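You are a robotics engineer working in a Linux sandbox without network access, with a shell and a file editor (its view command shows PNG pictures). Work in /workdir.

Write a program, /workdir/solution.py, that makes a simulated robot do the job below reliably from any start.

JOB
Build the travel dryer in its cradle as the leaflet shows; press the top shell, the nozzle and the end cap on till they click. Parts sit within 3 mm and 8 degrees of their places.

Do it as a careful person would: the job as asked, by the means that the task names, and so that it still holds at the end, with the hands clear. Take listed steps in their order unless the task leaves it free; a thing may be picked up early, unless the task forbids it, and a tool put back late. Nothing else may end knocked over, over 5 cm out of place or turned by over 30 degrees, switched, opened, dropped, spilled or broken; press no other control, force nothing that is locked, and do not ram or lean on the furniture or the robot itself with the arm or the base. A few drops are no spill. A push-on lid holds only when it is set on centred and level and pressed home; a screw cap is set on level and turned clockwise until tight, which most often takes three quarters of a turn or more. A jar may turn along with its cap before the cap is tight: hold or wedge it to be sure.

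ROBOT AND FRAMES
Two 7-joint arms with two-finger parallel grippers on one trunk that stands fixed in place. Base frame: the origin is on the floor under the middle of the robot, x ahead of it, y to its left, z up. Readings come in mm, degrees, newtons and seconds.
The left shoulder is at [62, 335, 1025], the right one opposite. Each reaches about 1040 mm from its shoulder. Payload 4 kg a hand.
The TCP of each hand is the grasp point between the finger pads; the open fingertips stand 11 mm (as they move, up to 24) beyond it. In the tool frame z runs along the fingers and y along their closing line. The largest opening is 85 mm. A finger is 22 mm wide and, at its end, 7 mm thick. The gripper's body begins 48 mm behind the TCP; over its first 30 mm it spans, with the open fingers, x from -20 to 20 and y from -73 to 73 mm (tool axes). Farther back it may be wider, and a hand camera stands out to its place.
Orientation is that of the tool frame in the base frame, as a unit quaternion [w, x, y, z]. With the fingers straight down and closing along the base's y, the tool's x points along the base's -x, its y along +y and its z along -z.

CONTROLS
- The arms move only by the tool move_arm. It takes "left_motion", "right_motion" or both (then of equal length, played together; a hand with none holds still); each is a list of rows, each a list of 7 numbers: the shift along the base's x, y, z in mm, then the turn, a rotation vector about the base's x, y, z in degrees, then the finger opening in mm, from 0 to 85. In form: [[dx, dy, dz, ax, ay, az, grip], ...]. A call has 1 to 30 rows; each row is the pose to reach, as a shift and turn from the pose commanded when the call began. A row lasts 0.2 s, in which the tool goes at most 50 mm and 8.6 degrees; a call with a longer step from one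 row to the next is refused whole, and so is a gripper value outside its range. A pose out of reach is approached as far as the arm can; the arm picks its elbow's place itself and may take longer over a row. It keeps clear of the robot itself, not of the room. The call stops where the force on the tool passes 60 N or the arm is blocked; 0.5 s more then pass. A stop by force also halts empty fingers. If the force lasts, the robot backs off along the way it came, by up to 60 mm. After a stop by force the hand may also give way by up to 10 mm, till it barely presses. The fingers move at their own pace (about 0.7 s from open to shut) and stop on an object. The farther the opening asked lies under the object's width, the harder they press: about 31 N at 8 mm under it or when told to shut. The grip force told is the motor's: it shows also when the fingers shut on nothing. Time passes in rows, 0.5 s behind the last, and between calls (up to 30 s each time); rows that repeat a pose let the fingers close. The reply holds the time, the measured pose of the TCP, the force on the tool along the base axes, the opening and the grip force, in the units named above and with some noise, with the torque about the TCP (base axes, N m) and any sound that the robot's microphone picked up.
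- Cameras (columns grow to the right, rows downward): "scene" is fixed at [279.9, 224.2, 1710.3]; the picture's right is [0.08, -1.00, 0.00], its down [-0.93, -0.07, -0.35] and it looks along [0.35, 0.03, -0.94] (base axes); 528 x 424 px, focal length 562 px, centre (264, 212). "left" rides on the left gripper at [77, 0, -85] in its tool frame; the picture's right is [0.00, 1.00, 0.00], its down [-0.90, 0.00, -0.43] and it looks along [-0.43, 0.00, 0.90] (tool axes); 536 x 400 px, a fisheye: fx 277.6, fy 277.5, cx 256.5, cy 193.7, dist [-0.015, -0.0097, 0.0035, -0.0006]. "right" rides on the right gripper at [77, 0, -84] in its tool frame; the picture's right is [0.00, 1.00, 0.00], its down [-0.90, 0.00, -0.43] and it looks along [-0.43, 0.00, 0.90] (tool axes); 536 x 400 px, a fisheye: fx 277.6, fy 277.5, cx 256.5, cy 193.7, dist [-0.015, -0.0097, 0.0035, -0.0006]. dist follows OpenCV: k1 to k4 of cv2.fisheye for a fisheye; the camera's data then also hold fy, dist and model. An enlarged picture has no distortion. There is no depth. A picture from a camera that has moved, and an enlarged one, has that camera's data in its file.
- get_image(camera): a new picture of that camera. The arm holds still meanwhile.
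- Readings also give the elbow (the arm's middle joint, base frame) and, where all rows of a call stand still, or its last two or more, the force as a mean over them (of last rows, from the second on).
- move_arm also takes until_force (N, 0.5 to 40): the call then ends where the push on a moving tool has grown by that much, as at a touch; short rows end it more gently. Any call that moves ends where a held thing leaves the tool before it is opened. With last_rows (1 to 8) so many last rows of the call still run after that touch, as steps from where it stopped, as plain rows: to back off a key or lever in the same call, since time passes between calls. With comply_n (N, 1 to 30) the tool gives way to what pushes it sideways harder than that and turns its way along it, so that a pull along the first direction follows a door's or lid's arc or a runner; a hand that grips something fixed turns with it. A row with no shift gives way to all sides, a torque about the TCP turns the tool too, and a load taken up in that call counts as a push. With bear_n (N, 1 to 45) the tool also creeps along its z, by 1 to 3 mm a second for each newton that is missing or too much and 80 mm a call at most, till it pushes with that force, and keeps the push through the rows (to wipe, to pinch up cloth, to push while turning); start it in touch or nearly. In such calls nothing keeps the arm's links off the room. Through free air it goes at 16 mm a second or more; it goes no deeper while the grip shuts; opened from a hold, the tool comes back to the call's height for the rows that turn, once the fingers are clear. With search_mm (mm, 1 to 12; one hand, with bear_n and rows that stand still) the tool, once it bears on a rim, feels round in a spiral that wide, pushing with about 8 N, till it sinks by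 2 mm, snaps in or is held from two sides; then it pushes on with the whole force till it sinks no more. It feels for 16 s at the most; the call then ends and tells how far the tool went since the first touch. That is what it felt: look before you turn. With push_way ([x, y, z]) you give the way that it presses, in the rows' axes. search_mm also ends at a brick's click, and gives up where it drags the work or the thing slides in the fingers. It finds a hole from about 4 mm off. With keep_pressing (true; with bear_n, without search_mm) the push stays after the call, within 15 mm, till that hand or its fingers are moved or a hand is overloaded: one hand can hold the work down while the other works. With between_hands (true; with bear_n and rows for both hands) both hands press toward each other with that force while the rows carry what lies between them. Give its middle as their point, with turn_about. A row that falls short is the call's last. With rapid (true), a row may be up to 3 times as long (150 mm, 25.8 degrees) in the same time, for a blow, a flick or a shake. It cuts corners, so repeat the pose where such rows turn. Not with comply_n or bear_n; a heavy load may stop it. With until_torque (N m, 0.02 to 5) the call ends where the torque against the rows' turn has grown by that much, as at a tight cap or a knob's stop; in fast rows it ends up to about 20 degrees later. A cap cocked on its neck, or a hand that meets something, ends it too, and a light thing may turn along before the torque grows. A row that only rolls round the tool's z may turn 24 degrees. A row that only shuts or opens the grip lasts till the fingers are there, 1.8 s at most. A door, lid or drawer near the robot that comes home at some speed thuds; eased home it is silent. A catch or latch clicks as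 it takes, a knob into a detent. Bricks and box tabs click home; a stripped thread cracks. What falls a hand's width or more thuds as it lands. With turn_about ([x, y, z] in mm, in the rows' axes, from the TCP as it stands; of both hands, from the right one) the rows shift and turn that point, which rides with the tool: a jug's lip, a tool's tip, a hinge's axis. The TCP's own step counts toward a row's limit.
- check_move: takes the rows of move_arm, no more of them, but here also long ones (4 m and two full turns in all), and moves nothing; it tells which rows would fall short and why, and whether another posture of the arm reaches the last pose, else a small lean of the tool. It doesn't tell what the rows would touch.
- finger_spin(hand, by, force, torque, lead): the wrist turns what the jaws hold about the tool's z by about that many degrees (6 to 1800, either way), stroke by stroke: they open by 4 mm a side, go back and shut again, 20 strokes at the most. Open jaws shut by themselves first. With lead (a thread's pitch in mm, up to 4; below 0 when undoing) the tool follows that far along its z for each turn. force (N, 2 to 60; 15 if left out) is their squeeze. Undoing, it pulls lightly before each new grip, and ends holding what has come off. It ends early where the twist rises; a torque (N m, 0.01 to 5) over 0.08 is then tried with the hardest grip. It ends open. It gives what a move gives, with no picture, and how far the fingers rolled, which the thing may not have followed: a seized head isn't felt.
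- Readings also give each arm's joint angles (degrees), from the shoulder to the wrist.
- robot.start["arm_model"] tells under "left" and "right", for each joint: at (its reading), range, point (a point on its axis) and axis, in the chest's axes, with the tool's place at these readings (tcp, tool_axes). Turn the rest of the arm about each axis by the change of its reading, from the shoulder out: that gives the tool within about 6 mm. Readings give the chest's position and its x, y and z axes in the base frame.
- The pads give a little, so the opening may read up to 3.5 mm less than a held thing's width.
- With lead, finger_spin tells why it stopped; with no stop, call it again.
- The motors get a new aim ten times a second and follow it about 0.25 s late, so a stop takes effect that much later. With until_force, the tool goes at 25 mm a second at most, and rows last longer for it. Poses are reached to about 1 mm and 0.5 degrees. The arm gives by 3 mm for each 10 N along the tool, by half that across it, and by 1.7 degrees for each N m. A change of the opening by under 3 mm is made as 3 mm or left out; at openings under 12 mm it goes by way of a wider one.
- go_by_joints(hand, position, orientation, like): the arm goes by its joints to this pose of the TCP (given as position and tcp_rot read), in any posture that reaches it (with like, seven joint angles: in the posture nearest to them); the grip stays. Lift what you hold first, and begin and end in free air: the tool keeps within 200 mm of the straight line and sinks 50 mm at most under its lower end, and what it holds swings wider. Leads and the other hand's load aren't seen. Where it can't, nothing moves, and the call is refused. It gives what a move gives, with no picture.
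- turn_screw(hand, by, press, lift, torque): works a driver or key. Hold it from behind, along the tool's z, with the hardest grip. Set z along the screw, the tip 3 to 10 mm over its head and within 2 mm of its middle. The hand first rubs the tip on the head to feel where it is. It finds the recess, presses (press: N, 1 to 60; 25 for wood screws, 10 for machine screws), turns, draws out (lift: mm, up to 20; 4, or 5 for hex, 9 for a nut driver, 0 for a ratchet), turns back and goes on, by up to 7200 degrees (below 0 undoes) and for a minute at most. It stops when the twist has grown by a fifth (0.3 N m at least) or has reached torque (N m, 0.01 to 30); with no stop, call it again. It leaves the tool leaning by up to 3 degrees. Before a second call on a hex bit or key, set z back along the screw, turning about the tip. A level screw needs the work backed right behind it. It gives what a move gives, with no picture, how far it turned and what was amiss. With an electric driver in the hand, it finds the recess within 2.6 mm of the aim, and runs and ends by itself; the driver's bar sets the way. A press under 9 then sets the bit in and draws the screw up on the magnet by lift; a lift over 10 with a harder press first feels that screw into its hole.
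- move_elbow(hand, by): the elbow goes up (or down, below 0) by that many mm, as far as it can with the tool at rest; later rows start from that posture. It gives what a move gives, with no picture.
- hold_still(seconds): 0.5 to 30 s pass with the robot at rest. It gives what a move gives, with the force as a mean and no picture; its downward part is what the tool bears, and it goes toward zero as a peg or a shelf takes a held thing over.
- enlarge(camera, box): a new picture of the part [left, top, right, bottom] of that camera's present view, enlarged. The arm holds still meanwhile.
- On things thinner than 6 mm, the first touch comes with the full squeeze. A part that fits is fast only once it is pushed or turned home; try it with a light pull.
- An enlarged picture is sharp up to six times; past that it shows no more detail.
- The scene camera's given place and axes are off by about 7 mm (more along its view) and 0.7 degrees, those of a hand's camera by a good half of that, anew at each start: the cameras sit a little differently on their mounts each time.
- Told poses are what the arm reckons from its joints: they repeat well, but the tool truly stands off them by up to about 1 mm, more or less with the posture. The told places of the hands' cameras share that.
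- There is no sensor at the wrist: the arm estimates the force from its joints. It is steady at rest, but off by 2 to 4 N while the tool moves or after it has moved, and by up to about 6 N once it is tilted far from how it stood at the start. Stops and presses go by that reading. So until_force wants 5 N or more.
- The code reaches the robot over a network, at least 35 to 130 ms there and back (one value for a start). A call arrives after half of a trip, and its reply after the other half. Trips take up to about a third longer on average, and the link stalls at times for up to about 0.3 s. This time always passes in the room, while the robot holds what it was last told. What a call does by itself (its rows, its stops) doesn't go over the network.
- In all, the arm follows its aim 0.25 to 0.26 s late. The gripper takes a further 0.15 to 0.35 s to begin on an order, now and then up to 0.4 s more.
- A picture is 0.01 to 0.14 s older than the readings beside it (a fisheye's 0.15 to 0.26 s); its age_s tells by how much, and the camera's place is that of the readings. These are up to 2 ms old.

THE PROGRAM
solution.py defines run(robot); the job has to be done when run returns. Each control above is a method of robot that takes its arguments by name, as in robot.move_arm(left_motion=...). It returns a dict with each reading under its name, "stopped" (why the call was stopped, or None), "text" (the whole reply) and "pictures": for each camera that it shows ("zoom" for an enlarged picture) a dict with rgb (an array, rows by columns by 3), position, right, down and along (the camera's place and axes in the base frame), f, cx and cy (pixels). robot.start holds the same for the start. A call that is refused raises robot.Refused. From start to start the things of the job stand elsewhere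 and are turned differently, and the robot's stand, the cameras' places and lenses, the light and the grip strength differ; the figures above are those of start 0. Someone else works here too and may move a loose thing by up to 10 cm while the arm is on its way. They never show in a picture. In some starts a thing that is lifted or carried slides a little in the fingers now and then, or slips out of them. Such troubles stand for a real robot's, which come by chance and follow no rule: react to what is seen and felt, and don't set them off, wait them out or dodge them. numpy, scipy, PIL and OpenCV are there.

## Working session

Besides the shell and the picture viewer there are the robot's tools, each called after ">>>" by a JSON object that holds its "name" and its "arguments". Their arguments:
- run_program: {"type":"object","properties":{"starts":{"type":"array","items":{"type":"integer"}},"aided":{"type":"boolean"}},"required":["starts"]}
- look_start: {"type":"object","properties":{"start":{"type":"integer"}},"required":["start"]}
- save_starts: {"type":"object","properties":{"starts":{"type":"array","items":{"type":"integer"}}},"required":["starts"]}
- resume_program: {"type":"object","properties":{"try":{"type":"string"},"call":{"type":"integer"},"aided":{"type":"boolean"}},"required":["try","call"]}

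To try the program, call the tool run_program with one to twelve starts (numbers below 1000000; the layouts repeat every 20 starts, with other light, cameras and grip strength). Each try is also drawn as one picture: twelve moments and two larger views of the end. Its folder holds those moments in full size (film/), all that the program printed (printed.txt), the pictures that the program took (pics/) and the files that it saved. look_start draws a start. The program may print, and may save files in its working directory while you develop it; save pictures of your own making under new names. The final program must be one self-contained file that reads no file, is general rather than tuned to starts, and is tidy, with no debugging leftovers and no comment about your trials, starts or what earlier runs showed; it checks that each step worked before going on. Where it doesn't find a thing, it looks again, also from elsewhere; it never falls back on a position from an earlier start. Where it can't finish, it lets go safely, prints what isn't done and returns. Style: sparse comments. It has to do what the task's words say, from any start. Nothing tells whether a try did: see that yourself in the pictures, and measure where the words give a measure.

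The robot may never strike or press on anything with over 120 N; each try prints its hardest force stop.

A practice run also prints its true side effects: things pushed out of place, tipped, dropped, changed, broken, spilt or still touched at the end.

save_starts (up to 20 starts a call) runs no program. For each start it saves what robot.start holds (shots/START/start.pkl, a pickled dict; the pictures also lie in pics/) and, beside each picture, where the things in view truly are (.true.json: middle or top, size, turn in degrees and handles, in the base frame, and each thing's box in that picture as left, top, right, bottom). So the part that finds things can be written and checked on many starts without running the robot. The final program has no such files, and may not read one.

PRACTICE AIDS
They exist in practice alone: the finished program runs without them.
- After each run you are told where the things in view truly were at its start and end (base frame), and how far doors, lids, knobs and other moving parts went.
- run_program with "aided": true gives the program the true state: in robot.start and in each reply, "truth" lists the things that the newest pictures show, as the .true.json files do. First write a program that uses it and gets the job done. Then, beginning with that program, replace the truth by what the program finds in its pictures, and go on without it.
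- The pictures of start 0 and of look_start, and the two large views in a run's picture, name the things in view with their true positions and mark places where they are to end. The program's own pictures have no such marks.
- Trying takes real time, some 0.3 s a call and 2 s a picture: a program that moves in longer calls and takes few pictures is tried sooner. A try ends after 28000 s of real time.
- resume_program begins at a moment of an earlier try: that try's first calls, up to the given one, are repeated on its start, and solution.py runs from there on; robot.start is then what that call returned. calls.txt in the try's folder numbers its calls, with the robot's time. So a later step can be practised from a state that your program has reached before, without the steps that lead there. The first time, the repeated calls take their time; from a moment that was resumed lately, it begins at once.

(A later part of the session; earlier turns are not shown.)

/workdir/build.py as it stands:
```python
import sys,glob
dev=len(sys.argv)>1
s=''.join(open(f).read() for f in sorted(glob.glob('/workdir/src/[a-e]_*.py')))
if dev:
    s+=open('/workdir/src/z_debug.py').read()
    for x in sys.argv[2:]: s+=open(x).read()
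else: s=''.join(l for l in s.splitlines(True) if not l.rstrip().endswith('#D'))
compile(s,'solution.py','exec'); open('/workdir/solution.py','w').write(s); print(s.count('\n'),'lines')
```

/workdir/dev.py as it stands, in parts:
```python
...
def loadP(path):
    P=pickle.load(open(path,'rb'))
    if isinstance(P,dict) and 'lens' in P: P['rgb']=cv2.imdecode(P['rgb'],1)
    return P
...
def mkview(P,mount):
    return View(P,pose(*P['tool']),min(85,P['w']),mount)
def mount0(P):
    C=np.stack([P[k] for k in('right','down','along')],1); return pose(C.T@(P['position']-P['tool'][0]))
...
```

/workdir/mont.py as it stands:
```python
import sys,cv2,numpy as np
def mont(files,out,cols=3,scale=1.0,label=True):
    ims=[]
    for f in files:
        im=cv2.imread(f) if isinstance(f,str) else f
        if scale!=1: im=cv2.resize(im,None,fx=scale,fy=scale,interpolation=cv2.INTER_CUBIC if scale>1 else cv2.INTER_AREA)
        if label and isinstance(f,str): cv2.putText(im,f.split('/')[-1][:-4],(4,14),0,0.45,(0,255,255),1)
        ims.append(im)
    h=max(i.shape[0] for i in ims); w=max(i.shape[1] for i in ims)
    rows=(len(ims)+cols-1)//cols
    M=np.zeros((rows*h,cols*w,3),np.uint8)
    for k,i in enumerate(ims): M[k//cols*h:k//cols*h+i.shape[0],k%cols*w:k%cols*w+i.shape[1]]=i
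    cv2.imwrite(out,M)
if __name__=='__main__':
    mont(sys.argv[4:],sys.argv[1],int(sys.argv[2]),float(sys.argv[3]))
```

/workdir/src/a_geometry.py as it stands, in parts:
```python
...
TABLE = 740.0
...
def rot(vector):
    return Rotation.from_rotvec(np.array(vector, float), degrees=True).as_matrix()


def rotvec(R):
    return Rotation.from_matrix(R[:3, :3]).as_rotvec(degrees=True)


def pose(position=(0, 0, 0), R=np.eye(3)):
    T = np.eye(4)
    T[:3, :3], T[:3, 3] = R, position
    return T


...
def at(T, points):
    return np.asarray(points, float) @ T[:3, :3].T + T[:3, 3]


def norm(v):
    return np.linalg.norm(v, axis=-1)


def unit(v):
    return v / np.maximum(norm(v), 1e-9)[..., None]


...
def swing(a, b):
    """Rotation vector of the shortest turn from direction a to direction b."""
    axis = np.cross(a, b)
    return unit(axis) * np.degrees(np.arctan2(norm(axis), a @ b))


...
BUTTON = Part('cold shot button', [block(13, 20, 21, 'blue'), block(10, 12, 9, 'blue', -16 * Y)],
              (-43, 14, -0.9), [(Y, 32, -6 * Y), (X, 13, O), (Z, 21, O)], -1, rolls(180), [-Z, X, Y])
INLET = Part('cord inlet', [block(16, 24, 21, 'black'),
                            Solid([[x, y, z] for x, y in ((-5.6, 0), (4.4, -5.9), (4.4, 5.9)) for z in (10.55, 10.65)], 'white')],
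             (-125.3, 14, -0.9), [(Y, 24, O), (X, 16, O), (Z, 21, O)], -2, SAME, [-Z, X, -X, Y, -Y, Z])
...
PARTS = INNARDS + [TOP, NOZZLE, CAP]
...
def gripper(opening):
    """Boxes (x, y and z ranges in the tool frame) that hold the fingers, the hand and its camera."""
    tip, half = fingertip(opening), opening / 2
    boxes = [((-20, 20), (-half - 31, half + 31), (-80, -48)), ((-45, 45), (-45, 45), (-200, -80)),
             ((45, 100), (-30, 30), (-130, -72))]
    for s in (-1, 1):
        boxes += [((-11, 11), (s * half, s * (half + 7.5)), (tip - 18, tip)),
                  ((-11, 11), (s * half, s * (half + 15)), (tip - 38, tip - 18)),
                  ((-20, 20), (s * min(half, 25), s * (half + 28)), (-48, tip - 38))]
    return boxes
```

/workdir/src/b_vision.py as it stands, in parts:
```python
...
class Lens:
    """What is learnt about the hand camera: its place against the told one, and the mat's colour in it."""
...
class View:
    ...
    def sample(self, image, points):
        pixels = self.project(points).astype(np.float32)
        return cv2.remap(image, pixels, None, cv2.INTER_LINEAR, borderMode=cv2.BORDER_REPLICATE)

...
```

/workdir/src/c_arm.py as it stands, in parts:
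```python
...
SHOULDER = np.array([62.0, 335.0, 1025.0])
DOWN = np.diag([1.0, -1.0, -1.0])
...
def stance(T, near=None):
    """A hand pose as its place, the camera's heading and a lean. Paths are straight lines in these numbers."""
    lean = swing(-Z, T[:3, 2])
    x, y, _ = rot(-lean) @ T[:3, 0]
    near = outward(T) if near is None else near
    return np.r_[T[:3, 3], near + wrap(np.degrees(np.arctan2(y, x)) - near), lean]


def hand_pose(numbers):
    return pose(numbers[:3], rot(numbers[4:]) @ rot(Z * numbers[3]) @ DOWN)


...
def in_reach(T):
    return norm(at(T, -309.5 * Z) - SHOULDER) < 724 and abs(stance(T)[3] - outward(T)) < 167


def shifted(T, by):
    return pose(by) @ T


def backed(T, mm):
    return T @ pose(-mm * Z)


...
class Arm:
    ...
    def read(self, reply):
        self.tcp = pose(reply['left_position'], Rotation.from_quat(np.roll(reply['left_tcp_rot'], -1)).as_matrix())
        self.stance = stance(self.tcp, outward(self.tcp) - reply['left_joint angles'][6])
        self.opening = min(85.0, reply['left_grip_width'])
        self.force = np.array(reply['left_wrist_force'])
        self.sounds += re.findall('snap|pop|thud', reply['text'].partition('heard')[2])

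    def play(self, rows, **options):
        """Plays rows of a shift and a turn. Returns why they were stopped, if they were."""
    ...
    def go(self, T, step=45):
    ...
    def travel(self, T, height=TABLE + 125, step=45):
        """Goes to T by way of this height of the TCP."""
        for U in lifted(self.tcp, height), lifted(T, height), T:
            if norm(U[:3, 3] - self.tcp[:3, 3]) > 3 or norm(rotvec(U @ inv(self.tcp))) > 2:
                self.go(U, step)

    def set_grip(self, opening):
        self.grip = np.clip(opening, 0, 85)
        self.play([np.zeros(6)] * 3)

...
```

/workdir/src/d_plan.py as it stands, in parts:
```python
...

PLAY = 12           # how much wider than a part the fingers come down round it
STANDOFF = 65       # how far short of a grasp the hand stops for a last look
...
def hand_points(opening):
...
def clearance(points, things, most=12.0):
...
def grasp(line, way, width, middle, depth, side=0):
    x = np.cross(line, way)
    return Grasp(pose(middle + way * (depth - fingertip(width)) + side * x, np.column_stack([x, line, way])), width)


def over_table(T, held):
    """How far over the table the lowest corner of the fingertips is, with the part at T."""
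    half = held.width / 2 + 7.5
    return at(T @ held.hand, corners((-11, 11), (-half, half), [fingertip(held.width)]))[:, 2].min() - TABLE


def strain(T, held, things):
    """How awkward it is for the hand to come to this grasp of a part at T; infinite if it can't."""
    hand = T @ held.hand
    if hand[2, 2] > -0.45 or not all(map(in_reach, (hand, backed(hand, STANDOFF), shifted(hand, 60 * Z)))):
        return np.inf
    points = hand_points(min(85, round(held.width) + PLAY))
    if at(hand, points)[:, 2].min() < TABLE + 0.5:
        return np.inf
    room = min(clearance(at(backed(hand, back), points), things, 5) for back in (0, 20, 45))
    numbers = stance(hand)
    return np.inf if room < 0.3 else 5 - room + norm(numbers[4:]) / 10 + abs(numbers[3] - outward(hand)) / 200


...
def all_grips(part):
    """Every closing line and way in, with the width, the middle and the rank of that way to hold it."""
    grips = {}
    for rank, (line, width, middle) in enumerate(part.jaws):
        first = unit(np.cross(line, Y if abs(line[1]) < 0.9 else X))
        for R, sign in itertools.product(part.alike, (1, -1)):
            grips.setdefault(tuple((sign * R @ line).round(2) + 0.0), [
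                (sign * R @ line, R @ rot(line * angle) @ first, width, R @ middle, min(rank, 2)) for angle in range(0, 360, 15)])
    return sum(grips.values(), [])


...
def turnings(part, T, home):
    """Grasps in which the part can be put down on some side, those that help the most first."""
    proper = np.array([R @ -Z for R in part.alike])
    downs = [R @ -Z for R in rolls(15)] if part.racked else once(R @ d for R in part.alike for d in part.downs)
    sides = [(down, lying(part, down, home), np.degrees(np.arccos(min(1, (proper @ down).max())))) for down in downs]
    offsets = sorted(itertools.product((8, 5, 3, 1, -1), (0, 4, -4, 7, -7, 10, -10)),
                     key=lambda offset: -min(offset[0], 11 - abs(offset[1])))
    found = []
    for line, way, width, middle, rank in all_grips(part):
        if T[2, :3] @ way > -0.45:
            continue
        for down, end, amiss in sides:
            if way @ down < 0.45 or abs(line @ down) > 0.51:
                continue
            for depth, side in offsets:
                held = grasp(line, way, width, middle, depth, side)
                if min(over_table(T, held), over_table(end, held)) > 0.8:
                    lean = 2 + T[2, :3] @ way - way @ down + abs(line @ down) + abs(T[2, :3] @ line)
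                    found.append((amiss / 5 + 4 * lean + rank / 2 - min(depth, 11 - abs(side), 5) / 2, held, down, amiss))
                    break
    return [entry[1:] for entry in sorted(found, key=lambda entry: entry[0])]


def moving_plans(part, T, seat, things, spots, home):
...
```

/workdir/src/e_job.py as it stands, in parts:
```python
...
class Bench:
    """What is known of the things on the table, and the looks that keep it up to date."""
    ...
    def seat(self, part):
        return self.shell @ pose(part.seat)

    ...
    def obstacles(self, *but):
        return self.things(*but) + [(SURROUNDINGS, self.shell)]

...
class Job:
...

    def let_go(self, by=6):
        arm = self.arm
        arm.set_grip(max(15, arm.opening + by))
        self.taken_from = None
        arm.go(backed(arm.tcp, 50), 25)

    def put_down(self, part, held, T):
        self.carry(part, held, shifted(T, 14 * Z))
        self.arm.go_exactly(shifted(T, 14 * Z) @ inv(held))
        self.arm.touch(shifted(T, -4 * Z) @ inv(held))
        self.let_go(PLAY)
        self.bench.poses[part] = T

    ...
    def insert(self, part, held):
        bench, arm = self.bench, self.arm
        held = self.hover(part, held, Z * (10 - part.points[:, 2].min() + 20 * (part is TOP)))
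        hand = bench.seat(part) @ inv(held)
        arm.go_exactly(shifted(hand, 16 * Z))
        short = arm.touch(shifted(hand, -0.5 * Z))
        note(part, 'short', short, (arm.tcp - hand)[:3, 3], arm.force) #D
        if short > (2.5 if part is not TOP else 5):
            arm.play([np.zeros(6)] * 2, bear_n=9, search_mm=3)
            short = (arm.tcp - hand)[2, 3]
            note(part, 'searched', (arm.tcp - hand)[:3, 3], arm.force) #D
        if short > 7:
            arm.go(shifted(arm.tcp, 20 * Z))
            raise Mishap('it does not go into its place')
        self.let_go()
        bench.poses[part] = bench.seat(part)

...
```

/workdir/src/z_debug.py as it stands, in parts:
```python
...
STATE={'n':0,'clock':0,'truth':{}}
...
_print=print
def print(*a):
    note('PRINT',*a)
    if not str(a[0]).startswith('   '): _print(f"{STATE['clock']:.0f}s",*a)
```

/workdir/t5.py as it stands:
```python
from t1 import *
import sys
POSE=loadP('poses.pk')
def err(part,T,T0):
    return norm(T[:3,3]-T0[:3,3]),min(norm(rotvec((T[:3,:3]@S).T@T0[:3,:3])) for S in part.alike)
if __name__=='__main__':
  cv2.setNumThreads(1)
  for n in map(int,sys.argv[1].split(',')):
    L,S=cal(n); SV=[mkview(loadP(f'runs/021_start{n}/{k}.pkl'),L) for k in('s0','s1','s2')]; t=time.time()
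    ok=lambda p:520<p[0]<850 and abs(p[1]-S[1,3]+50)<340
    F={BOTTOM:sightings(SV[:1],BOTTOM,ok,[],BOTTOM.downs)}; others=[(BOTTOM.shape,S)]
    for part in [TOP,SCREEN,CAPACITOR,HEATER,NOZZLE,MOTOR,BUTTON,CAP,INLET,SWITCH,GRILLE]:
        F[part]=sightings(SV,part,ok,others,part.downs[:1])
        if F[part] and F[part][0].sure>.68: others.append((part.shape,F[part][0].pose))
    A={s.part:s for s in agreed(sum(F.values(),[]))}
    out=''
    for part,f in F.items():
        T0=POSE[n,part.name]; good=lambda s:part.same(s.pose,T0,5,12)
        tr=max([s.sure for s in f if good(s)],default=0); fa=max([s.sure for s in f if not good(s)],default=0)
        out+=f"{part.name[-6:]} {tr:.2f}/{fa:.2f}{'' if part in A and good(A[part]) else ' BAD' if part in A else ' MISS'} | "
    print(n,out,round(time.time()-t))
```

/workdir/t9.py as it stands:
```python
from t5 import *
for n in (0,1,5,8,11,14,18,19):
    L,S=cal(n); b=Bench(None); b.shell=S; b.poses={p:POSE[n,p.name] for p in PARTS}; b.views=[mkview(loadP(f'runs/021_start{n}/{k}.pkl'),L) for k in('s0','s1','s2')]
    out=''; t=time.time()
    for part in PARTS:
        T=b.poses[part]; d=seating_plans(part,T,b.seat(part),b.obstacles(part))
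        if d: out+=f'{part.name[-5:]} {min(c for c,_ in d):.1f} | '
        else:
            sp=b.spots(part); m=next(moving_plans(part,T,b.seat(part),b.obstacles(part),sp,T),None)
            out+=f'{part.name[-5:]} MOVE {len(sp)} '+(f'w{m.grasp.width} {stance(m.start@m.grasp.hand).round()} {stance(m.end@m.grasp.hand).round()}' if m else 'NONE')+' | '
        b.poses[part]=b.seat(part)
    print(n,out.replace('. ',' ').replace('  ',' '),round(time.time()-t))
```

```bash
cd /workdir; wc -l src/*; cat > t10.py <<'E'
from t5 import *
for n,part in ((0,INLET),(18,BUTTON)):
    L,S=cal(n); b=Bench(None); b.shell=S; b.poses={p:POSE[n,p.name] for p in PARTS}
    for p in PARTS[:PARTS.index(part)]: b.poses[p]=b.seat(p)
    T=b.poses[part]; print(T[:3,3],rotvec(T))
    for line,width,middle in part.jaws[:2]:
      for sign in(1,-1):
        for a in (0,7.5,-7.5,15,-15,25,-25):
          for depth in (3,):
            g=grasp(sign*line,rot(line*a)@-Z,width,middle,depth); H=T@g.hand
            r=max(norm(at(U,-309.5*Z)-SHOULDER) for U in (H,backed(H,65),shifted(H,60*Z)))
            if r<745: print(width,sign,a,stance(H)[3:6].round(),round(r),[[round(min(clearance(at(backed(H,k),hand_points(int(width)+pl)),[t],9) for k in(0,20,45)),1) for t in (b.obstacles()[0],b.obstacles()[1],b.obstacles()[-1])] for pl in (12,6)].__repr__().replace('np.float64',''))
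E
python3 t10.py
```

```text
  283 src/a_geometry.py
  329 src/b_vision.py
  145 src/c_arm.py
   52 src/collect.py
  152 src/d_plan.py
  372 src/e_job.py
   31 src/z_debug.py
 1364 total
[803.98 296.92 750.5 ] [ -0.     0.   129.74]
24 1 7.5 [-50.  -6.  -5.] 723 [[(-4.2), 9, 9], [(-2.9), 9, 9]]
24 1 15 [-50. -12. -10.] 696 [[(-6.0), 9, 9], [(-6.4), 9, 9]]
24 1 25 [-50. -19. -16.] 662 [[(-11.2), 9, 9], [(-11.8), (8.3), 9]]
24 -1 7.5 [130.  -6.  -5.] 723 [[(-4.2), 9, 9], [(-2.9), 9, 9]]
24 -1 15 [130. -12. -10.] 696 [[(-6.0), 9, 9], [(-6.4), 9, 9]]
24 -1 25 [130. -19. -16.] 662 [[(-11.2), 9, 9], [(-11.8), (8.3), 9]]
16 1 -7.5 [-140.    5.   -6.] 721 [[(-2.8), 9, 9], [(-3.1), 9, 9]]
16 1 -15 [-140.   10.  -12.] 691 [[(-6.2), 9, 9], [(-6.6), (8.7), 9]]
16 1 -25 [-140.   16.  -19.] 653 [[(-11.6), (6.4), 9], [(-12.0), (5.1), 9]]
16 -1 -7.5 [40.  5. -6.] 721 [[(-2.8), 9, 9], [(-3.1), 9, 9]]
16 -1 -15 [ 40.  10. -12.] 691 [[(-6.2), 9, 9], [(-6.6), (8.7), 9]]
16 -1 -25 [ 40.  16. -19.] 653 [[(-11.6), (6.4), 9], [(-12.0), (5.1), 9]]
[809.27 394.33 750.5 ] [ -0.  -0. -25.]
32 1 -7.5 [155.  -3.  -7.] 718 [[(-0.9), 9, 9], [(-1.7), (7.8), 9]]
32 1 -15 [155.  -6. -14.] 681 [[(-4.4), (8.6), 9], [(-5.2), (6.5), 9]]
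32 1 -25 [155. -11. -23.] 634 [[(-9.9), (4.1), 9], [(-10.6), (3.4), 9]]
32 -1 -7.5 [-25.  -3.  -7.] 718 [[(-0.9), 9, 9], [(-1.7), (7.8), 9]]
32 -1 -15 [-25.  -6. -14.] 681 [[(-4.4), (8.6), 9], [(-5.2), (6.5), 9]]
32 -1 -25 [-25. -11. -23.] 634 [[(-9.9), (4.1), 9], [(-10.6), (3.4), 9]]
13 1 7.5 [65.  7. -3.] 738 [[(-1.9), (-5.4), 9], [(-2.2), (-3.0), 9]]
13 1 15 [65. 14. -6.] 719 [[(-5.4), (-6.5), 9], [(-5.7), (-4.2), 9]]
13 1 25 [ 65.  23. -11.] 697 [[(-10.8), (-5.6), 9], [(-9.0), (-4.2), 9]]
13 -1 7.5 [-115.    7.   -3.] 738 [[(-1.9), (-5.4), 9], [(-2.2), (-3.0), 9]]
13 -1 15 [-115.   14.   -6.] 719 [[(-5.4), (-6.5), 9], [(-5.7), (-4.2), 9]]
13 -1 25 [-115.   23.  -11.] 697 [[(-10.8), (-5.6), 9], [(-9.0), (-4.2), 9]]
```

```bash
cd /workdir; cat > x1.py <<'E'

def run(robot):
    job=Job(robot); a=job.arm; P=robot.start['pictures']['scene']
    a.travel(hand_pose(np.r_[520,300,1000,0,O]))
    c=np.array([600,260,1080.]); s=unit(c-P['position']); 
    for k,(w,h) in enumerate([(36,180),(36,90),(64,180)]):
        z=unit(np.cross(s,Y)); z*=np.sign(z[0]); 
        T=pose(c,rot(swing(-Z,z))@rot(Z*(h if h<100 else 160))@DOWN); a.grip=w; a.go(T)
        if h==180: a.play([np.r_[O,z*-k*0+z*(-10*j)] for j in (1,2)])
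        a.set_grip(w)
        p=at(a.tcp,[0,0,-35])-P['position']; u=P['f']*(p@P['right'])/(p@P['along'])+P['cx']; v=P['f']*(p@P['down'])/(p@P['along'])+P['cy']
        r=robot.enlarge(camera='scene',box=[int(u-65),int(v-65),int(u+65),int(v+65)]); Q=dict(r['pictures']['zoom']); Q['tool']=(a.tcp[:3,3],a.tcp[:3,:3]); Q['w']=a.opening
        pickle.dump(Q,open(f'g{k}.pkl','wb')); print(a.stance,a.opening)
E
python3 build.py dev x1.py
```

```text
1325 lines
```

>>> {"name": "run_program", "arguments": {"starts": [3], "aided": true}}

```text
start 3: the program crashed; ended at 17 s after 4 calls; force stops 0; side effects: none; picture: runs/022_start3/film.png
truly, at the start (base frame, mm): heater middle [765.0, 425.0, 760.0], turned 152.0 degrees; fan motor middle [830.0, 521.0, 760.0], turned -130.0 degrees; mouth grille middle [682.0, 420.0, 761.0], turned 0.0 degrees; intake screen middle [682.0, 500.0, 764.0], turned 0.0 degrees; cold shot button middle [623.0, 182.0, 750.0], turned -84.0 degrees; switch block middle [568.0, 179.0, 750.0], turned 60.0 degrees; capacitor middle [593.0, 11.0, 750.0], turned -13.0 degrees; cord inlet middle [561.0, 288.0, 750.0], turned 100.0 degrees; top shell middle [730.0, 98.0, 763.0], turned -90.0 degrees; slim nozzle middle [596.0, 410.0, 766.0], turned 90.0 degrees; end cap middle [595.0, 511.0, 769.0], turned 180.0 degrees; bottom shell middle [690.0, 293.0, 771.0], turned -90.0 degrees; filter cap middle [728.0, -188.0, 884.0], turned -25.0 degrees; lint basket middle [728.0, -188.0, 883.0], turned -90.0 degrees
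truly, at the end (base frame, mm): heater middle [765.0, 425.0, 760.0], turned 152.0 degrees; fan motor middle [830.0, 521.0, 760.0], turned -130.0 degrees; mouth grille middle [682.0, 420.0, 761.0], turned 0.0 degrees; intake screen middle [682.0, 500.0, 764.0], turned 0.0 degrees; cold shot button middle [623.0, 182.0, 750.0], turned -84.0 degrees; switch block middle [568.0, 179.0, 750.0], turned 60.0 degrees; capacitor middle [593.0, 11.0, 750.0], turned -13.0 degrees; cord inlet middle [561.0, 288.0, 750.0], turned 100.0 degrees; top shell middle [730.0, 98.0, 763.0], turned -90.0 degrees; slim nozzle middle [596.0, 410.0, 766.0], turned 90.0 degrees; end cap middle [595.0, 511.0, 769.0], turned 180.0 degrees; bottom shell middle [690.0, 293.0, 771.0], turned -90.0 degrees; travel dryer leaflet middle [939.0, 255.0, 873.0], turned -91.0 degrees; filter cap middle [728.0, -188.0, 884.0], turned -25.0 degrees; lint basket middle [728.0, -188.0, 883.0], turned -90.0 degrees
Traceback (most recent call last):
  File "solution.py", line 1320, in run
    T=pose(c,rot(swing(-Z,z))@rot(Z*(h if h<100 else 160))@DOWN); a.grip=w; a.go(T)
                                                                            ~~~~^^^
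  File "solution.py", line 701, in go
    raise Mishap(f'the hand fell short ({stopped})')
<run_path>.Mishap: the hand fell short (None)
```

```bash
cd /workdir; cat > x1.py <<'E'

def run(robot):
    job=Job(robot); a=job.arm; P=robot.start['pictures']['scene']
    a.travel(hand_pose(np.r_[620,300,1000,0,O]))
    for k,(w,h) in enumerate([(36,0),(64,0),(64,90)]):
        T=hand_pose(np.r_[740,240,1020,h,0,-85,0]); a.grip=w
        try: a.go(T)
        except Mishap as m: print(m)
        a.set_grip(w)
        p=at(a.tcp,[0,0,-35])-P['position']; u=P['f']*(p@P['right'])/(p@P['along'])+P['cx']; v=P['f']*(p@P['down'])/(p@P['along'])+P['cy']
        r=robot.enlarge(camera='scene',box=[int(u-65),max(0,int(v-65)),int(u+65),max(0,int(v-65))+130]); Q=dict(r['pictures']['zoom']); Q['tool']=(a.tcp[:3,3],a.tcp[:3,:3]); Q['w']=a.opening
        pickle.dump(Q,open(f'g{k}.pkl','wb')); print(a.stance,a.opening)
E
python3 build.py dev x1.py
```

```text
1324 lines
```

>>> {"name": "run_program", "arguments": {"starts": [3], "aided": true}}

```text
start 3: the program ran to its end; ended at 18 s after 11 calls; force stops 0; side effects: none; picture: runs/023_start3/film.png
truly, at the start (base frame, mm): heater middle [765.0, 425.0, 760.0], turned 152.0 degrees; fan motor middle [830.0, 521.0, 760.0], turned -130.0 degrees; mouth grille middle [682.0, 420.0, 761.0], turned 0.0 degrees; intake screen middle [682.0, 500.0, 764.0], turned 0.0 degrees; cold shot button middle [623.0, 182.0, 750.0], turned -84.0 degrees; switch block middle [568.0, 179.0, 750.0], turned 60.0 degrees; capacitor middle [593.0, 11.0, 750.0], turned -13.0 degrees; cord inlet middle [561.0, 288.0, 750.0], turned 100.0 degrees; top shell middle [730.0, 98.0, 763.0], turned -90.0 degrees; slim nozzle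 middle [596.0, 410.0, 766.0], turned 90.0 degrees; end cap middle [595.0, 511.0, 769.0], turned 180.0 degrees; bottom shell middle [690.0, 293.0, 771.0], turned -90.0 degrees; filter cap middle [728.0, -188.0, 884.0], turned -25.0 degrees; lint basket middle [728.0, -188.0, 883.0], turned -90.0 degrees
truly, at the end (base frame, mm): heater middle [765.0, 425.0, 760.0], turned 152.0 degrees; fan motor middle [830.0, 521.0, 760.0], turned -130.0 degrees; mouth grille middle [682.0, 420.0, 761.0], turned 0.0 degrees; intake screen middle [682.0, 500.0, 764.0], turned 0.0 degrees; cold shot button middle [623.0, 182.0, 750.0], turned -84.0 degrees; switch block middle [568.0, 179.0, 750.0], turned 60.0 degrees; capacitor middle [593.0, 11.0, 750.0], turned -13.0 degrees; cord inlet middle [561.0, 288.0, 750.0], turned 100.0 degrees; top shell middle [730.0, 98.0, 763.0], turned -90.0 degrees; slim nozzle middle [596.0, 410.0, 766.0], turned 90.0 degrees; end cap middle [595.0, 511.0, 769.0], turned 180.0 degrees; bottom shell middle [690.0, 293.0, 771.0], turned -90.0 degrees; travel dryer leaflet middle [939.0, 255.0, 873.0], turned -91.0 degrees; new fan middle [668.0, -53.0, 752.0], turned -90.0 degrees; filter cap middle [728.0, -188.0, 884.0], turned -25.0 degrees; lint basket middle [728.0, -188.0, 883.0], turned -90.0 degrees
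11s [ 7.40000000e+02  2.40000000e+02  1.01980000e+03 -1.55906787e-01
 -1.16162971e-01 -8.53797837e+01  0.00000000e+00] 35.9
14s [ 7.40000000e+02  2.40000000e+02  1.01990000e+03 -1.55273020e-01
  1.07363740e-02 -8.48942133e+01  0.00000000e+00] 64.0
18s [ 7.40200000e+02  2.39400000e+02  1.02020000e+03  9.02195238e+01
  1.62531503e-01 -8.48414446e+01  0.00000000e+00] 64.0
```

```bash
cd /workdir; cat > t6.py <<'E'
from dev import *
ims=[]
for k in range(3):
    P=loadP(f'runs/023_start3/g{k}.pkl'); v=mkview(P,Lens(mount0(P)))
    a,b=np.meshgrid(np.arange(-80,80,.3),np.arange(-110,50,.3)); pts=np.stack([0*a,a,b] if k<2 else [a,0*a+38,b],-1)
    im=np.ascontiguousarray((255*(v.sample(v.rgb,at(v.tcp,pts))/255)**.55).astype(np.uint8)[...,::-1])
    for box in gripper(v.opening):
        r=box[1] if k<2 else box[0]; cv2.rectangle(im,(int((r[0]+80)/.3),int((box[2][0]+110)/.3)),(int((r[1]+80)/.3),int((box[2][1]+110)/.3)),(0,255,0),1)
    ims.append(im)
mont(ims,'v/a.png',3)
E
python3 t6.py
```

```text
(no output)
```

View /workdir/v/a.png

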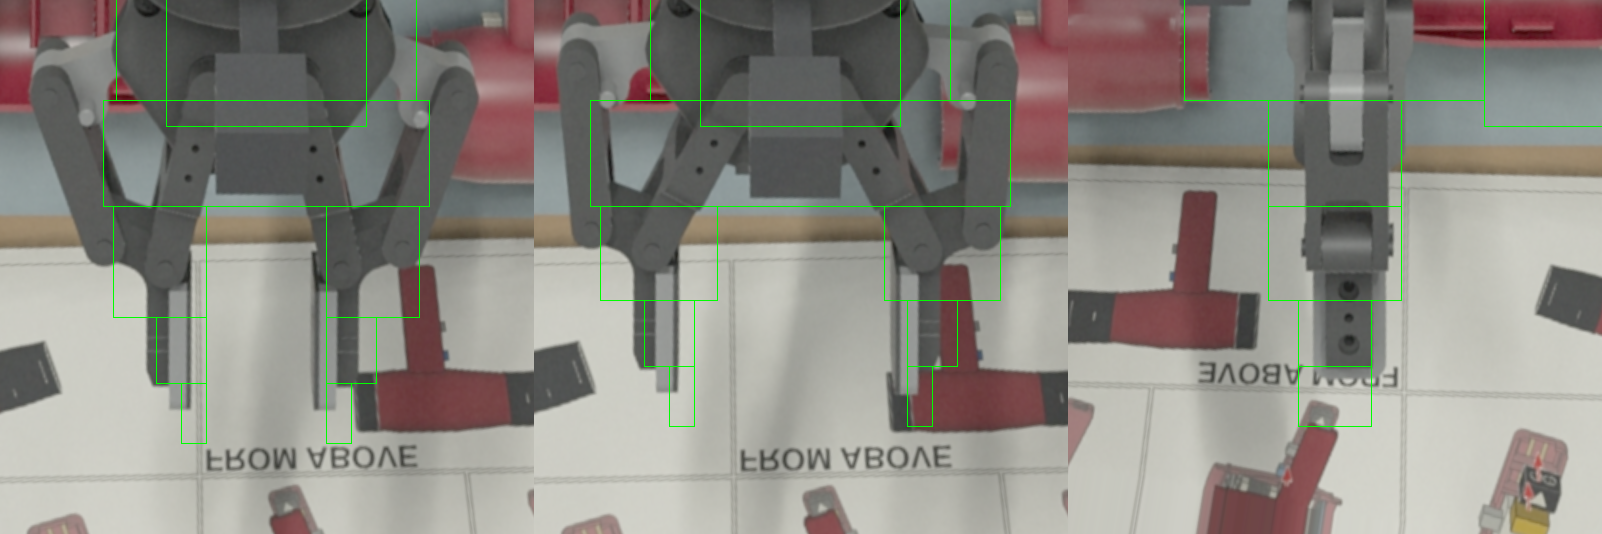

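```bash
cd /workdir; python3 - <<'E'
s=open('src/a_geometry.py').read()
i=s.index("    boxes = [((-20, 20)")
s=s[:i]+'''    boxes = [((-20, 20), (-71, 71), (-90, -48)), ((-45, 45), (-45, 45), (-200, -85)), ((45, 100), (-30, 30), (-130, -72))]
    for s in (-1, 1):
        boxes += [((-11, 11), (s * half, s * (half + 7)), (tip - 6.5, tip)),
                  ((-11, 11), (s * half, s * (half + 13.5)), (tip - 41, tip - 6.5)),
                  ((-14, 14), (s * half, s * (half + 32)), (tip - 52, tip - 41)),
                  ((-17, 17), (s * min(half, 20), s * max(half + 32, 57)), (-48, tip - 52))]
    return boxes
'''
open('src/a_geometry.py','w').write(s)
s=open('src/d_plan.py').read()
s=s.replace("for angle in range(0, 360, 15)])","for angle in np.arange(0, 360, 7.5)])")
s=s.replace('''            for depth, side in offsets:
                held = grasp(line, way, width, middle, depth, side)
                if min(over_table(T, held), over_table(end, held)) > 0.8:
                    lean = 2 + T[2, :3] @ way - way @ down + abs(line @ down) + abs(T[2, :3] @ line)
                    found.append((amiss / 5 + 4 * lean + rank / 2 - min(depth, 11 - abs(side), 5) / 2, held, down, amiss))
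                    break
''','''            lean = 2 + T[2, :3] @ way - way @ down + abs(line @ down) + abs(T[2, :3] @ line)
            fitting = np.nonzero(np.minimum(over_table(T), over_table(end)) > 0.8)[0]
            for k in {*fitting[:1], *fitting[cover[fitting] <= 0][:1]}:
                cost = amiss / 5 + 4 * lean + rank / 2 - min(cover[k], 5) / 2
                found.append((cost, (line, way, width, middle, *offsets[k]), down, amiss))
''')
s=s.replace('''    offsets = sorted(itertools.product((8, 5, 3, 1, -1), (0, 4, -4, 7, -7, 10, -10)),
                     key=lambda offset: -min(offset[0], 11 - abs(offset[1])))
''','''    offsets = np.array(sorted(itertools.product((8, 5, 3, 1.5, 0, -1.5), (0, 4, -4, 7, -7, 9.5, -9.5)),
                              key=lambda offset: -min(offset[0], 11 - abs(offset[1]))))
    cover = np.minimum(offsets[:, 0], 11 - abs(offsets[:, 1]))
''')
s=s.replace('''        if T[2, :3] @ way > -0.45:
            continue
        for down''','''        if T[2, :3] @ way > -0.45:
            continue
        across = np.cross(line, way)
        tips = middle + offsets @ [way, across]

        def over_table(U):
            return at(U, tips)[:, 2] - 11 * abs(U[2, :3] @ across) - (width / 2 + 7) * abs(U[2, :3] @ line) - TABLE

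        for down''')
s=s.replace("    return [entry[1:] for entry in sorted(found, key=lambda entry: entry[0])]","    for _, grip, down, amiss in sorted(found, key=lambda entry: entry[0]):\n        yield grasp(*grip), down, amiss")
i=s.index("def over_table(T, held)"); j=s.index("def strain(")
s=s[:i]+s[j:]
open('src/d_plan.py','w').write(s)
s=open('src/z_debug.py').read()
s=s.replace("*a)\n","*map(fmt,a))\n") if 0 else s
s=s.replace("""_print(f"{STATE['clock']:.0f}s",*a)""","""_print(f"{STATE['clock']:.0f}s",*map(fmt,a))""")
open('src/z_debug.py','w').write(s)
E
python3 t9.py
```

```text
0 creen 0.1 | rille 0.0 | eater 0.4 | motor MOVE 20 w40 [775 496 774 118 -13 -7  0.] [736 462 774 120 -13 -8  0.] | block 0.4 | utton 1.3 | inlet MOVE 20 NONE | citor 0.3 | shell 0.1 | ozzle 0.5 | d cap 0.4 |  1
1 creen 0.1 | rille 0.0 | eater 0.4 | motor MOVE 20 w40 [792 471 774 124 -12 -8  0.] [736 471 774 120 -13 -8  0.] | block 0.4 | utton 0.2 | inlet 0.5 | citor 0.3 | shell 1.4 | ozzle 0.5 | d cap 0.4 |  1
5 creen 0.1 | rille 0.1 | eater MOVE 20 w44 [791 540 774  9  2 -15  0.] [719 528 774  0  0 -15  0.] | motor MOVE 20 w38.5 [780 609 774 16  4 -14  0.] [701 563 774 30  7 -13  0.] | block 0.4 | utton 0.0 | inlet 0.8 | citor 0.3 | shell 0.2 | ozzle 0.6 | d cap 0.3 |  1
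8 creen 0.1 | rille 0.0 | eater 0.3 | motor MOVE 20 w38.5 [774 487 775 10  1 -7  0.] [736 476 775 -0  0 -8  0.] | block 0.2 | utton MOVE 20 w32 [810 301 766 -11 -1 -7  0.] [741 335 766 -90 -7  0  0.] | inlet 0.3 | citor 0.3 | shell 0.2 | ozzle 0.5 | d cap 0.4 |  1
11 creen 0.1 | rille 0.0 | eater MOVE 20 w40 [789 440 775 65  7 -3  0.] [737 442 775 60  6 -4  0.] | motor MOVE 20 w38.5 [752 515 775 17  2 -7  0.] [732 480 775 30  4 -6  0.] | block 0.1 | utton MOVE 20 w32 [609 115 766 -27 -0 -0  0.] [618 87 766 -0  0 -0  0.] | inlet 0.8 | citor 0.0 | shell 1.1 | ozzle 0.5 | d cap 0.4 |  1
14 creen 0.1 | rille 0.0 | eater 0.4 | motor 1.5 | block 0.1 | utton 0.2 | inlet 0.1 | citor MOVE 20 w12 [801 277 767 -8 -2 -15  0.] [709 202 767 -0 -0 -15  0.] | shell 0.1 | ozzle 0.5 | d cap 0.4 |  1
18 creen 0.1 | rille 0.1 | eater MOVE 20 w44 [788 464 774 18  2 -7  0.] [737 463 774 -0  0 -8  0.] | motor MOVE 20 w38.5 [758 575 775 25  3 -7  0.] [718 529 775 30  4 -6  0.] | block 0.3 | utton MOVE 20 w32 [804 390 774 155 -3 -7  0.] [719 434 774 120 -6 -4  0.] | inlet 0.0 | citor 0.0 | shell 0.1 | ozzle 0.5 | d cap 0.3 |  1
19 creen 0.1 | rille 0.0 | eater 0.4 | motor 1.4 | block 0.3 | utton MOVE 20 w32 [575 327 766  1  0  0 -0.] [605 354 766 -60  0 -0  0.] | inlet 0.6 | citor 0.3 | shell 1.2 | ozzle 0.5 | d cap 0.4 |  1
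```

```bash
cd /workdir; cat > t10.py <<'E'
from t5 import *
for n,part in ((0,INLET),):
    L,S=cal(n); b=Bench(None); b.shell=S; b.poses={p:POSE[n,p.name] for p in PARTS}
    for p in PARTS[:PARTS.index(part)]: b.poses[p]=b.seat(p)
    T=b.poses[part]; print(T[:3,3],rotvec(T)); ob=b.obstacles(part)
    for line,width,middle in part.jaws[:2]:
      for sign in(1,):
        for a in (7.5,-7.5,15,-15):
          for depth,side in ((0,0),(-4,0),(-4,6),(-4,-6)):
            g=grasp(sign*line,rot(line*a)@-Z,width,middle,depth,side); H=T@g.hand
            r=max(norm(at(U,-309.5*Z)-SHOULDER) for U in (H,backed(H,65),shifted(H,60*Z)))
            if r<745: print(width,a,depth,side,stance(H)[3:6].round(),round(r),*[np.array([min(clearance(at(backed(H,k),hand_points(int(width)+pl)),t,9) for k in(0,20,45)) for t in (ob[:1],ob[1:2],ob[2:])]).round(1) for pl in (12,6)])
E
python3 t10.py
```

```text
[803.98 296.92 750.5 ] [ -0.     0.   129.74]
24 7.5 0 0 [-50.  -6.  -5.] 724 [-3.2  9.  -4.9] [-0.8  9.  -3.6]
24 7.5 -4 0 [-50.  -6.  -5.] 724 [-2.9  9.  -4.5] [-1.5  9.  -2.7]
24 7.5 -4 6 [-50.  -6.  -5.] 728 [-0.1  6.4 -2.3] [ 2.2  8.2 -0.6]
24 7.5 -4 -6 [-50.  -6.  -5.] 720 [-6.4  9.  -5.2] [-4.   9.  -3.4]
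24 15 0 0 [-50. -12. -10.] 696 [-5.1  9.  -6.3] [-3.   9.  -4.7]
24 15 -4 0 [-50. -12. -10.] 696 [-4.7  9.  -5.5] [-3.9  9.  -3.7]
24 15 -4 6 [-50. -12. -10.] 699 [-1.8  7.8 -4.7] [-0.6  9.  -2.9]
24 15 -4 -6 [-50. -12. -10.] 692 [-7.5  9.  -5.2] [-5.5  9.  -3.5]
16 -7.5 0 0 [-140.    5.   -6.] 721 [ 0.6  9.  -2.5] [ 2.6  9.  -2.1]
16 -7.5 -4 0 [-140.    5.   -6.] 721 [ 0.8  9.  -2.9] [ 2.8  9.  -2.2]
16 -7.5 -4 6 [-140.    5.   -6.] 717 [-2.5  9.  -6.7] [-1.8  9.  -6. ]
16 -7.5 -4 -6 [-140.    5.   -6.] 726 [4.5 9.  0.9] [6.5 9.  2.1]
16 -15 0 0 [-140.   10.  -12.] 690 [-2.6  9.  -7.5] [-0.6  9.  -7.8]
16 -15 -4 0 [-140.   10.  -12.] 690 [-2.4  9.  -6.4] [-0.4  9.  -6.7]
16 -15 -4 6 [-140.   10.  -12.] 686 [ -5.3   9.  -10. ] [-4.5  9.  -9.7]
16 -15 -4 -6 [-140.   10.  -12.] 694 [ 2.   9.  -2.7] [ 2.7  9.  -2.2]
```

```bash
cd /workdir; python3 - <<'E'
s=open('src/d_plan.py').read()
s=s.replace("PLAY = 12           #","PLAY = 8            #")
s=s.replace("for k in {*fitting[:1], *fitting[cover[fitting] <= 0][:1]}:","for k in fitting:")
s=s.replace("rank / 2 - min(cover[k], 5) / 2","rank / 2 - min(cover[k], 5) / 2 + abs(offsets[k, 1]) / 20")
s=s.replace('''np.array(sorted(itertools.product((8, 5, 3, 1.5, 0, -1.5), (0, 4, -4, 7, -7, 9.5, -9.5)),
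                              key=lambda offset: -min(offset[0], 11 - abs(offset[1]))))''','''np.array([(6, 0), (6, 5), (6, -5), *itertools.product((3, 0.7, -1.5), (0, 7, -7)), (0.7, 10), (0.7, -10)])''')
s=s.replace("""            fitting = np.nonzero(np.minimum(over_table(T), over_table(end)) > 0.8)[0]
            for k in fitting:""","""            for k in np.nonzero(np.minimum(over_table(T), over_table(end)) > 0.8)[0]:""")
open('src/d_plan.py','w').write(s)
s=open('src/c_arm.py').read()
s=s.replace("< 724 and","< 727 and")
open('src/c_arm.py','w').write(s)
s=open('src/e_job.py').read()
s=s.replace("self.let_go(PLAY)","self.let_go()").replace("def let_go(self, by=6):","def let_go(self):").replace("arm.opening + by","arm.opening + 7")
open('src/e_job.py','w').write(s)
E
python3 t9.py | head -1; python3 build.py dev
```

```text
0 creen 1.1 | rille 1.0 | eater 1.4 | motor MOVE 20 w40 [774 497 776 118 -13 -7  0.] [736 462 776 120 -13 -8  0.] | block 1.4 | utton 2.3 | inlet MOVE 20 w16 [ 807 299 775 -140  5  -6  0.] [698 201 775 150 -4 -6  0.] | citor 1.3 | shell 1.1 | ozzle 1.5 | d cap 1.3 |  2
1311 lines
```

>>> {"name": "run_program", "arguments": {"starts": [0,14], "aided": true}}

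```text
start 0: the program ran to its end; ended at 259 s after 101 calls; force stops 0; side effects: none; picture: runs/024_start0/film.png
truly, at the start (base frame, mm): heater middle [750.0, 412.0, 760.0], turned -168.0 degrees; fan motor middle [773.0, 499.0, 760.0], turned -85.0 degrees; mouth grille middle [682.0, 420.0, 761.0], turned 0.0 degrees; intake screen middle [682.0, 500.0, 764.0], turned 0.0 degrees; cold shot button middle [608.0, -9.0, 750.0], turned -133.0 degrees; switch block middle [567.0, 216.0, 750.0], turned 95.0 degrees; capacitor middle [568.0, 270.0, 750.0], turned -33.0 degrees; cord inlet middle [803.0, 296.0, 750.0], turned 40.0 degrees; top shell middle [713.0, 110.0, 763.0], turned -100.0 degrees; slim nozzle middle [596.0, 410.0, 766.0], turned 90.0 degrees; end cap middle [595.0, 511.0, 769.0], turned 180.0 degrees; new fan middle [668.0, -53.0, 752.0], turned -90.0 degrees; filter cap middle [728.0, -188.0, 884.0], turned -25.0 degrees; blow-dryer body middle [749.0, -142.0, 813.0], turned -25.0 degrees
truly, at the end (base frame, mm): heater middle [750.0, 412.0, 760.0], turned -168.0 degrees; fan motor middle [773.0, 499.0, 760.0], turned -85.0 degrees; mouth grille middle [743.0, 239.0, 786.0], turned -6.0 degrees; intake screen middle [743.0, 347.0, 786.0], turned 0.0 degrees; cold shot button middle [608.0, -9.0, 750.0], turned -133.0 degrees; switch block middle [567.0, 216.0, 750.0], turned 95.0 degrees; capacitor middle [568.0, 270.0, 750.0], turned -33.0 degrees; cord inlet middle [803.0, 296.0, 750.0], turned 40.0 degrees; top shell middle [713.0, 110.0, 763.0], turned -100.0 degrees; slim nozzle middle [596.0, 410.0, 766.0], turned 90.0 degrees; end cap middle [595.0, 511.0, 769.0], turned 180.0 degrees; bottom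 shell middle [690.0, 292.0, 771.0], turned -90.0 degrees; travel dryer leaflet middle [933.0, 301.0, 873.0], turned -90.0 degrees; little funnel middle [703.0, -416.0, 762.0], turned -90.0 degrees
226s Giving up: the heater is nowhere to be seen. Not done: heater, fan motor, switch block, cold shot button, cord inlet, capacitor, top shell, nozzle, end cap

start 14: the program ran to its end; ended at 458 s after 299 calls; force stops 0; side effects: none; picture: runs/024_start14/film.png
truly, at the start (base frame, mm): heater middle [747.0, 439.0, 760.0], turned -173.0 degrees; fan motor middle [767.0, 526.0, 760.0], turned -134.0 degrees; mouth grille middle [682.0, 420.0, 761.0], turned 0.0 degrees; intake screen middle [682.0, 500.0, 764.0], turned 0.0 degrees; cold shot button middle [553.0, 35.0, 750.0], turned -74.0 degrees; switch block middle [554.0, 231.0, 750.0], turned -173.0 degrees; capacitor middle [801.0, 278.0, 750.0], turned -8.0 degrees; cord inlet middle [600.0, -56.0, 750.0], turned -142.0 degrees; top shell middle [730.0, 102.0, 763.0], turned -94.0 degrees; slim nozzle middle [596.0, 410.0, 766.0], turned 90.0 degrees; end cap middle [595.0, 511.0, 769.0], turned 180.0 degrees; bottom shell middle [690.0, 293.0, 771.0], turned -90.0 degrees
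truly, at the end (base frame, mm): heater middle [743.0, 272.0, 786.0], turned 102.0 degrees; fan motor middle [743.0, 318.0, 786.0], turned -133.0 degrees; mouth grille middle [743.0, 240.0, 786.0], turned -10.0 degrees; intake screen middle [743.0, 348.0, 786.0], turned 1.0 degrees; cold shot button middle [700.0, 301.0, 785.0], turned -90.0 degrees; switch block middle [671.0, 300.0, 785.0], turned -90.0 degrees; capacitor middle [642.0, 307.0, 785.0], turned 90.0 degrees; cord inlet middle [618.0, 307.0, 785.0], turned -91.0 degrees; top shell middle [691.0, 293.0, 807.0], turned -90.0 degrees; slim nozzle middle [596.0, 410.0, 766.0], turned 90.0 degrees; end cap middle [595.0, 511.0, 769.0], turned 180.0 degrees; bottom shell middle [690.0, 293.0, 771.0], turned -90.0 degrees; travel dryer leaflet middle [935.0, 295.0, 873.0], turned -90.0 degrees; little funnel middle [703.0, -416.0, 762.0], turned -90.0 degrees
336s top shell: the hand fell short (None); trying again
426s Giving up: the top shell is nowhere to be seen. Not done: top shell, nozzle, end cap
```

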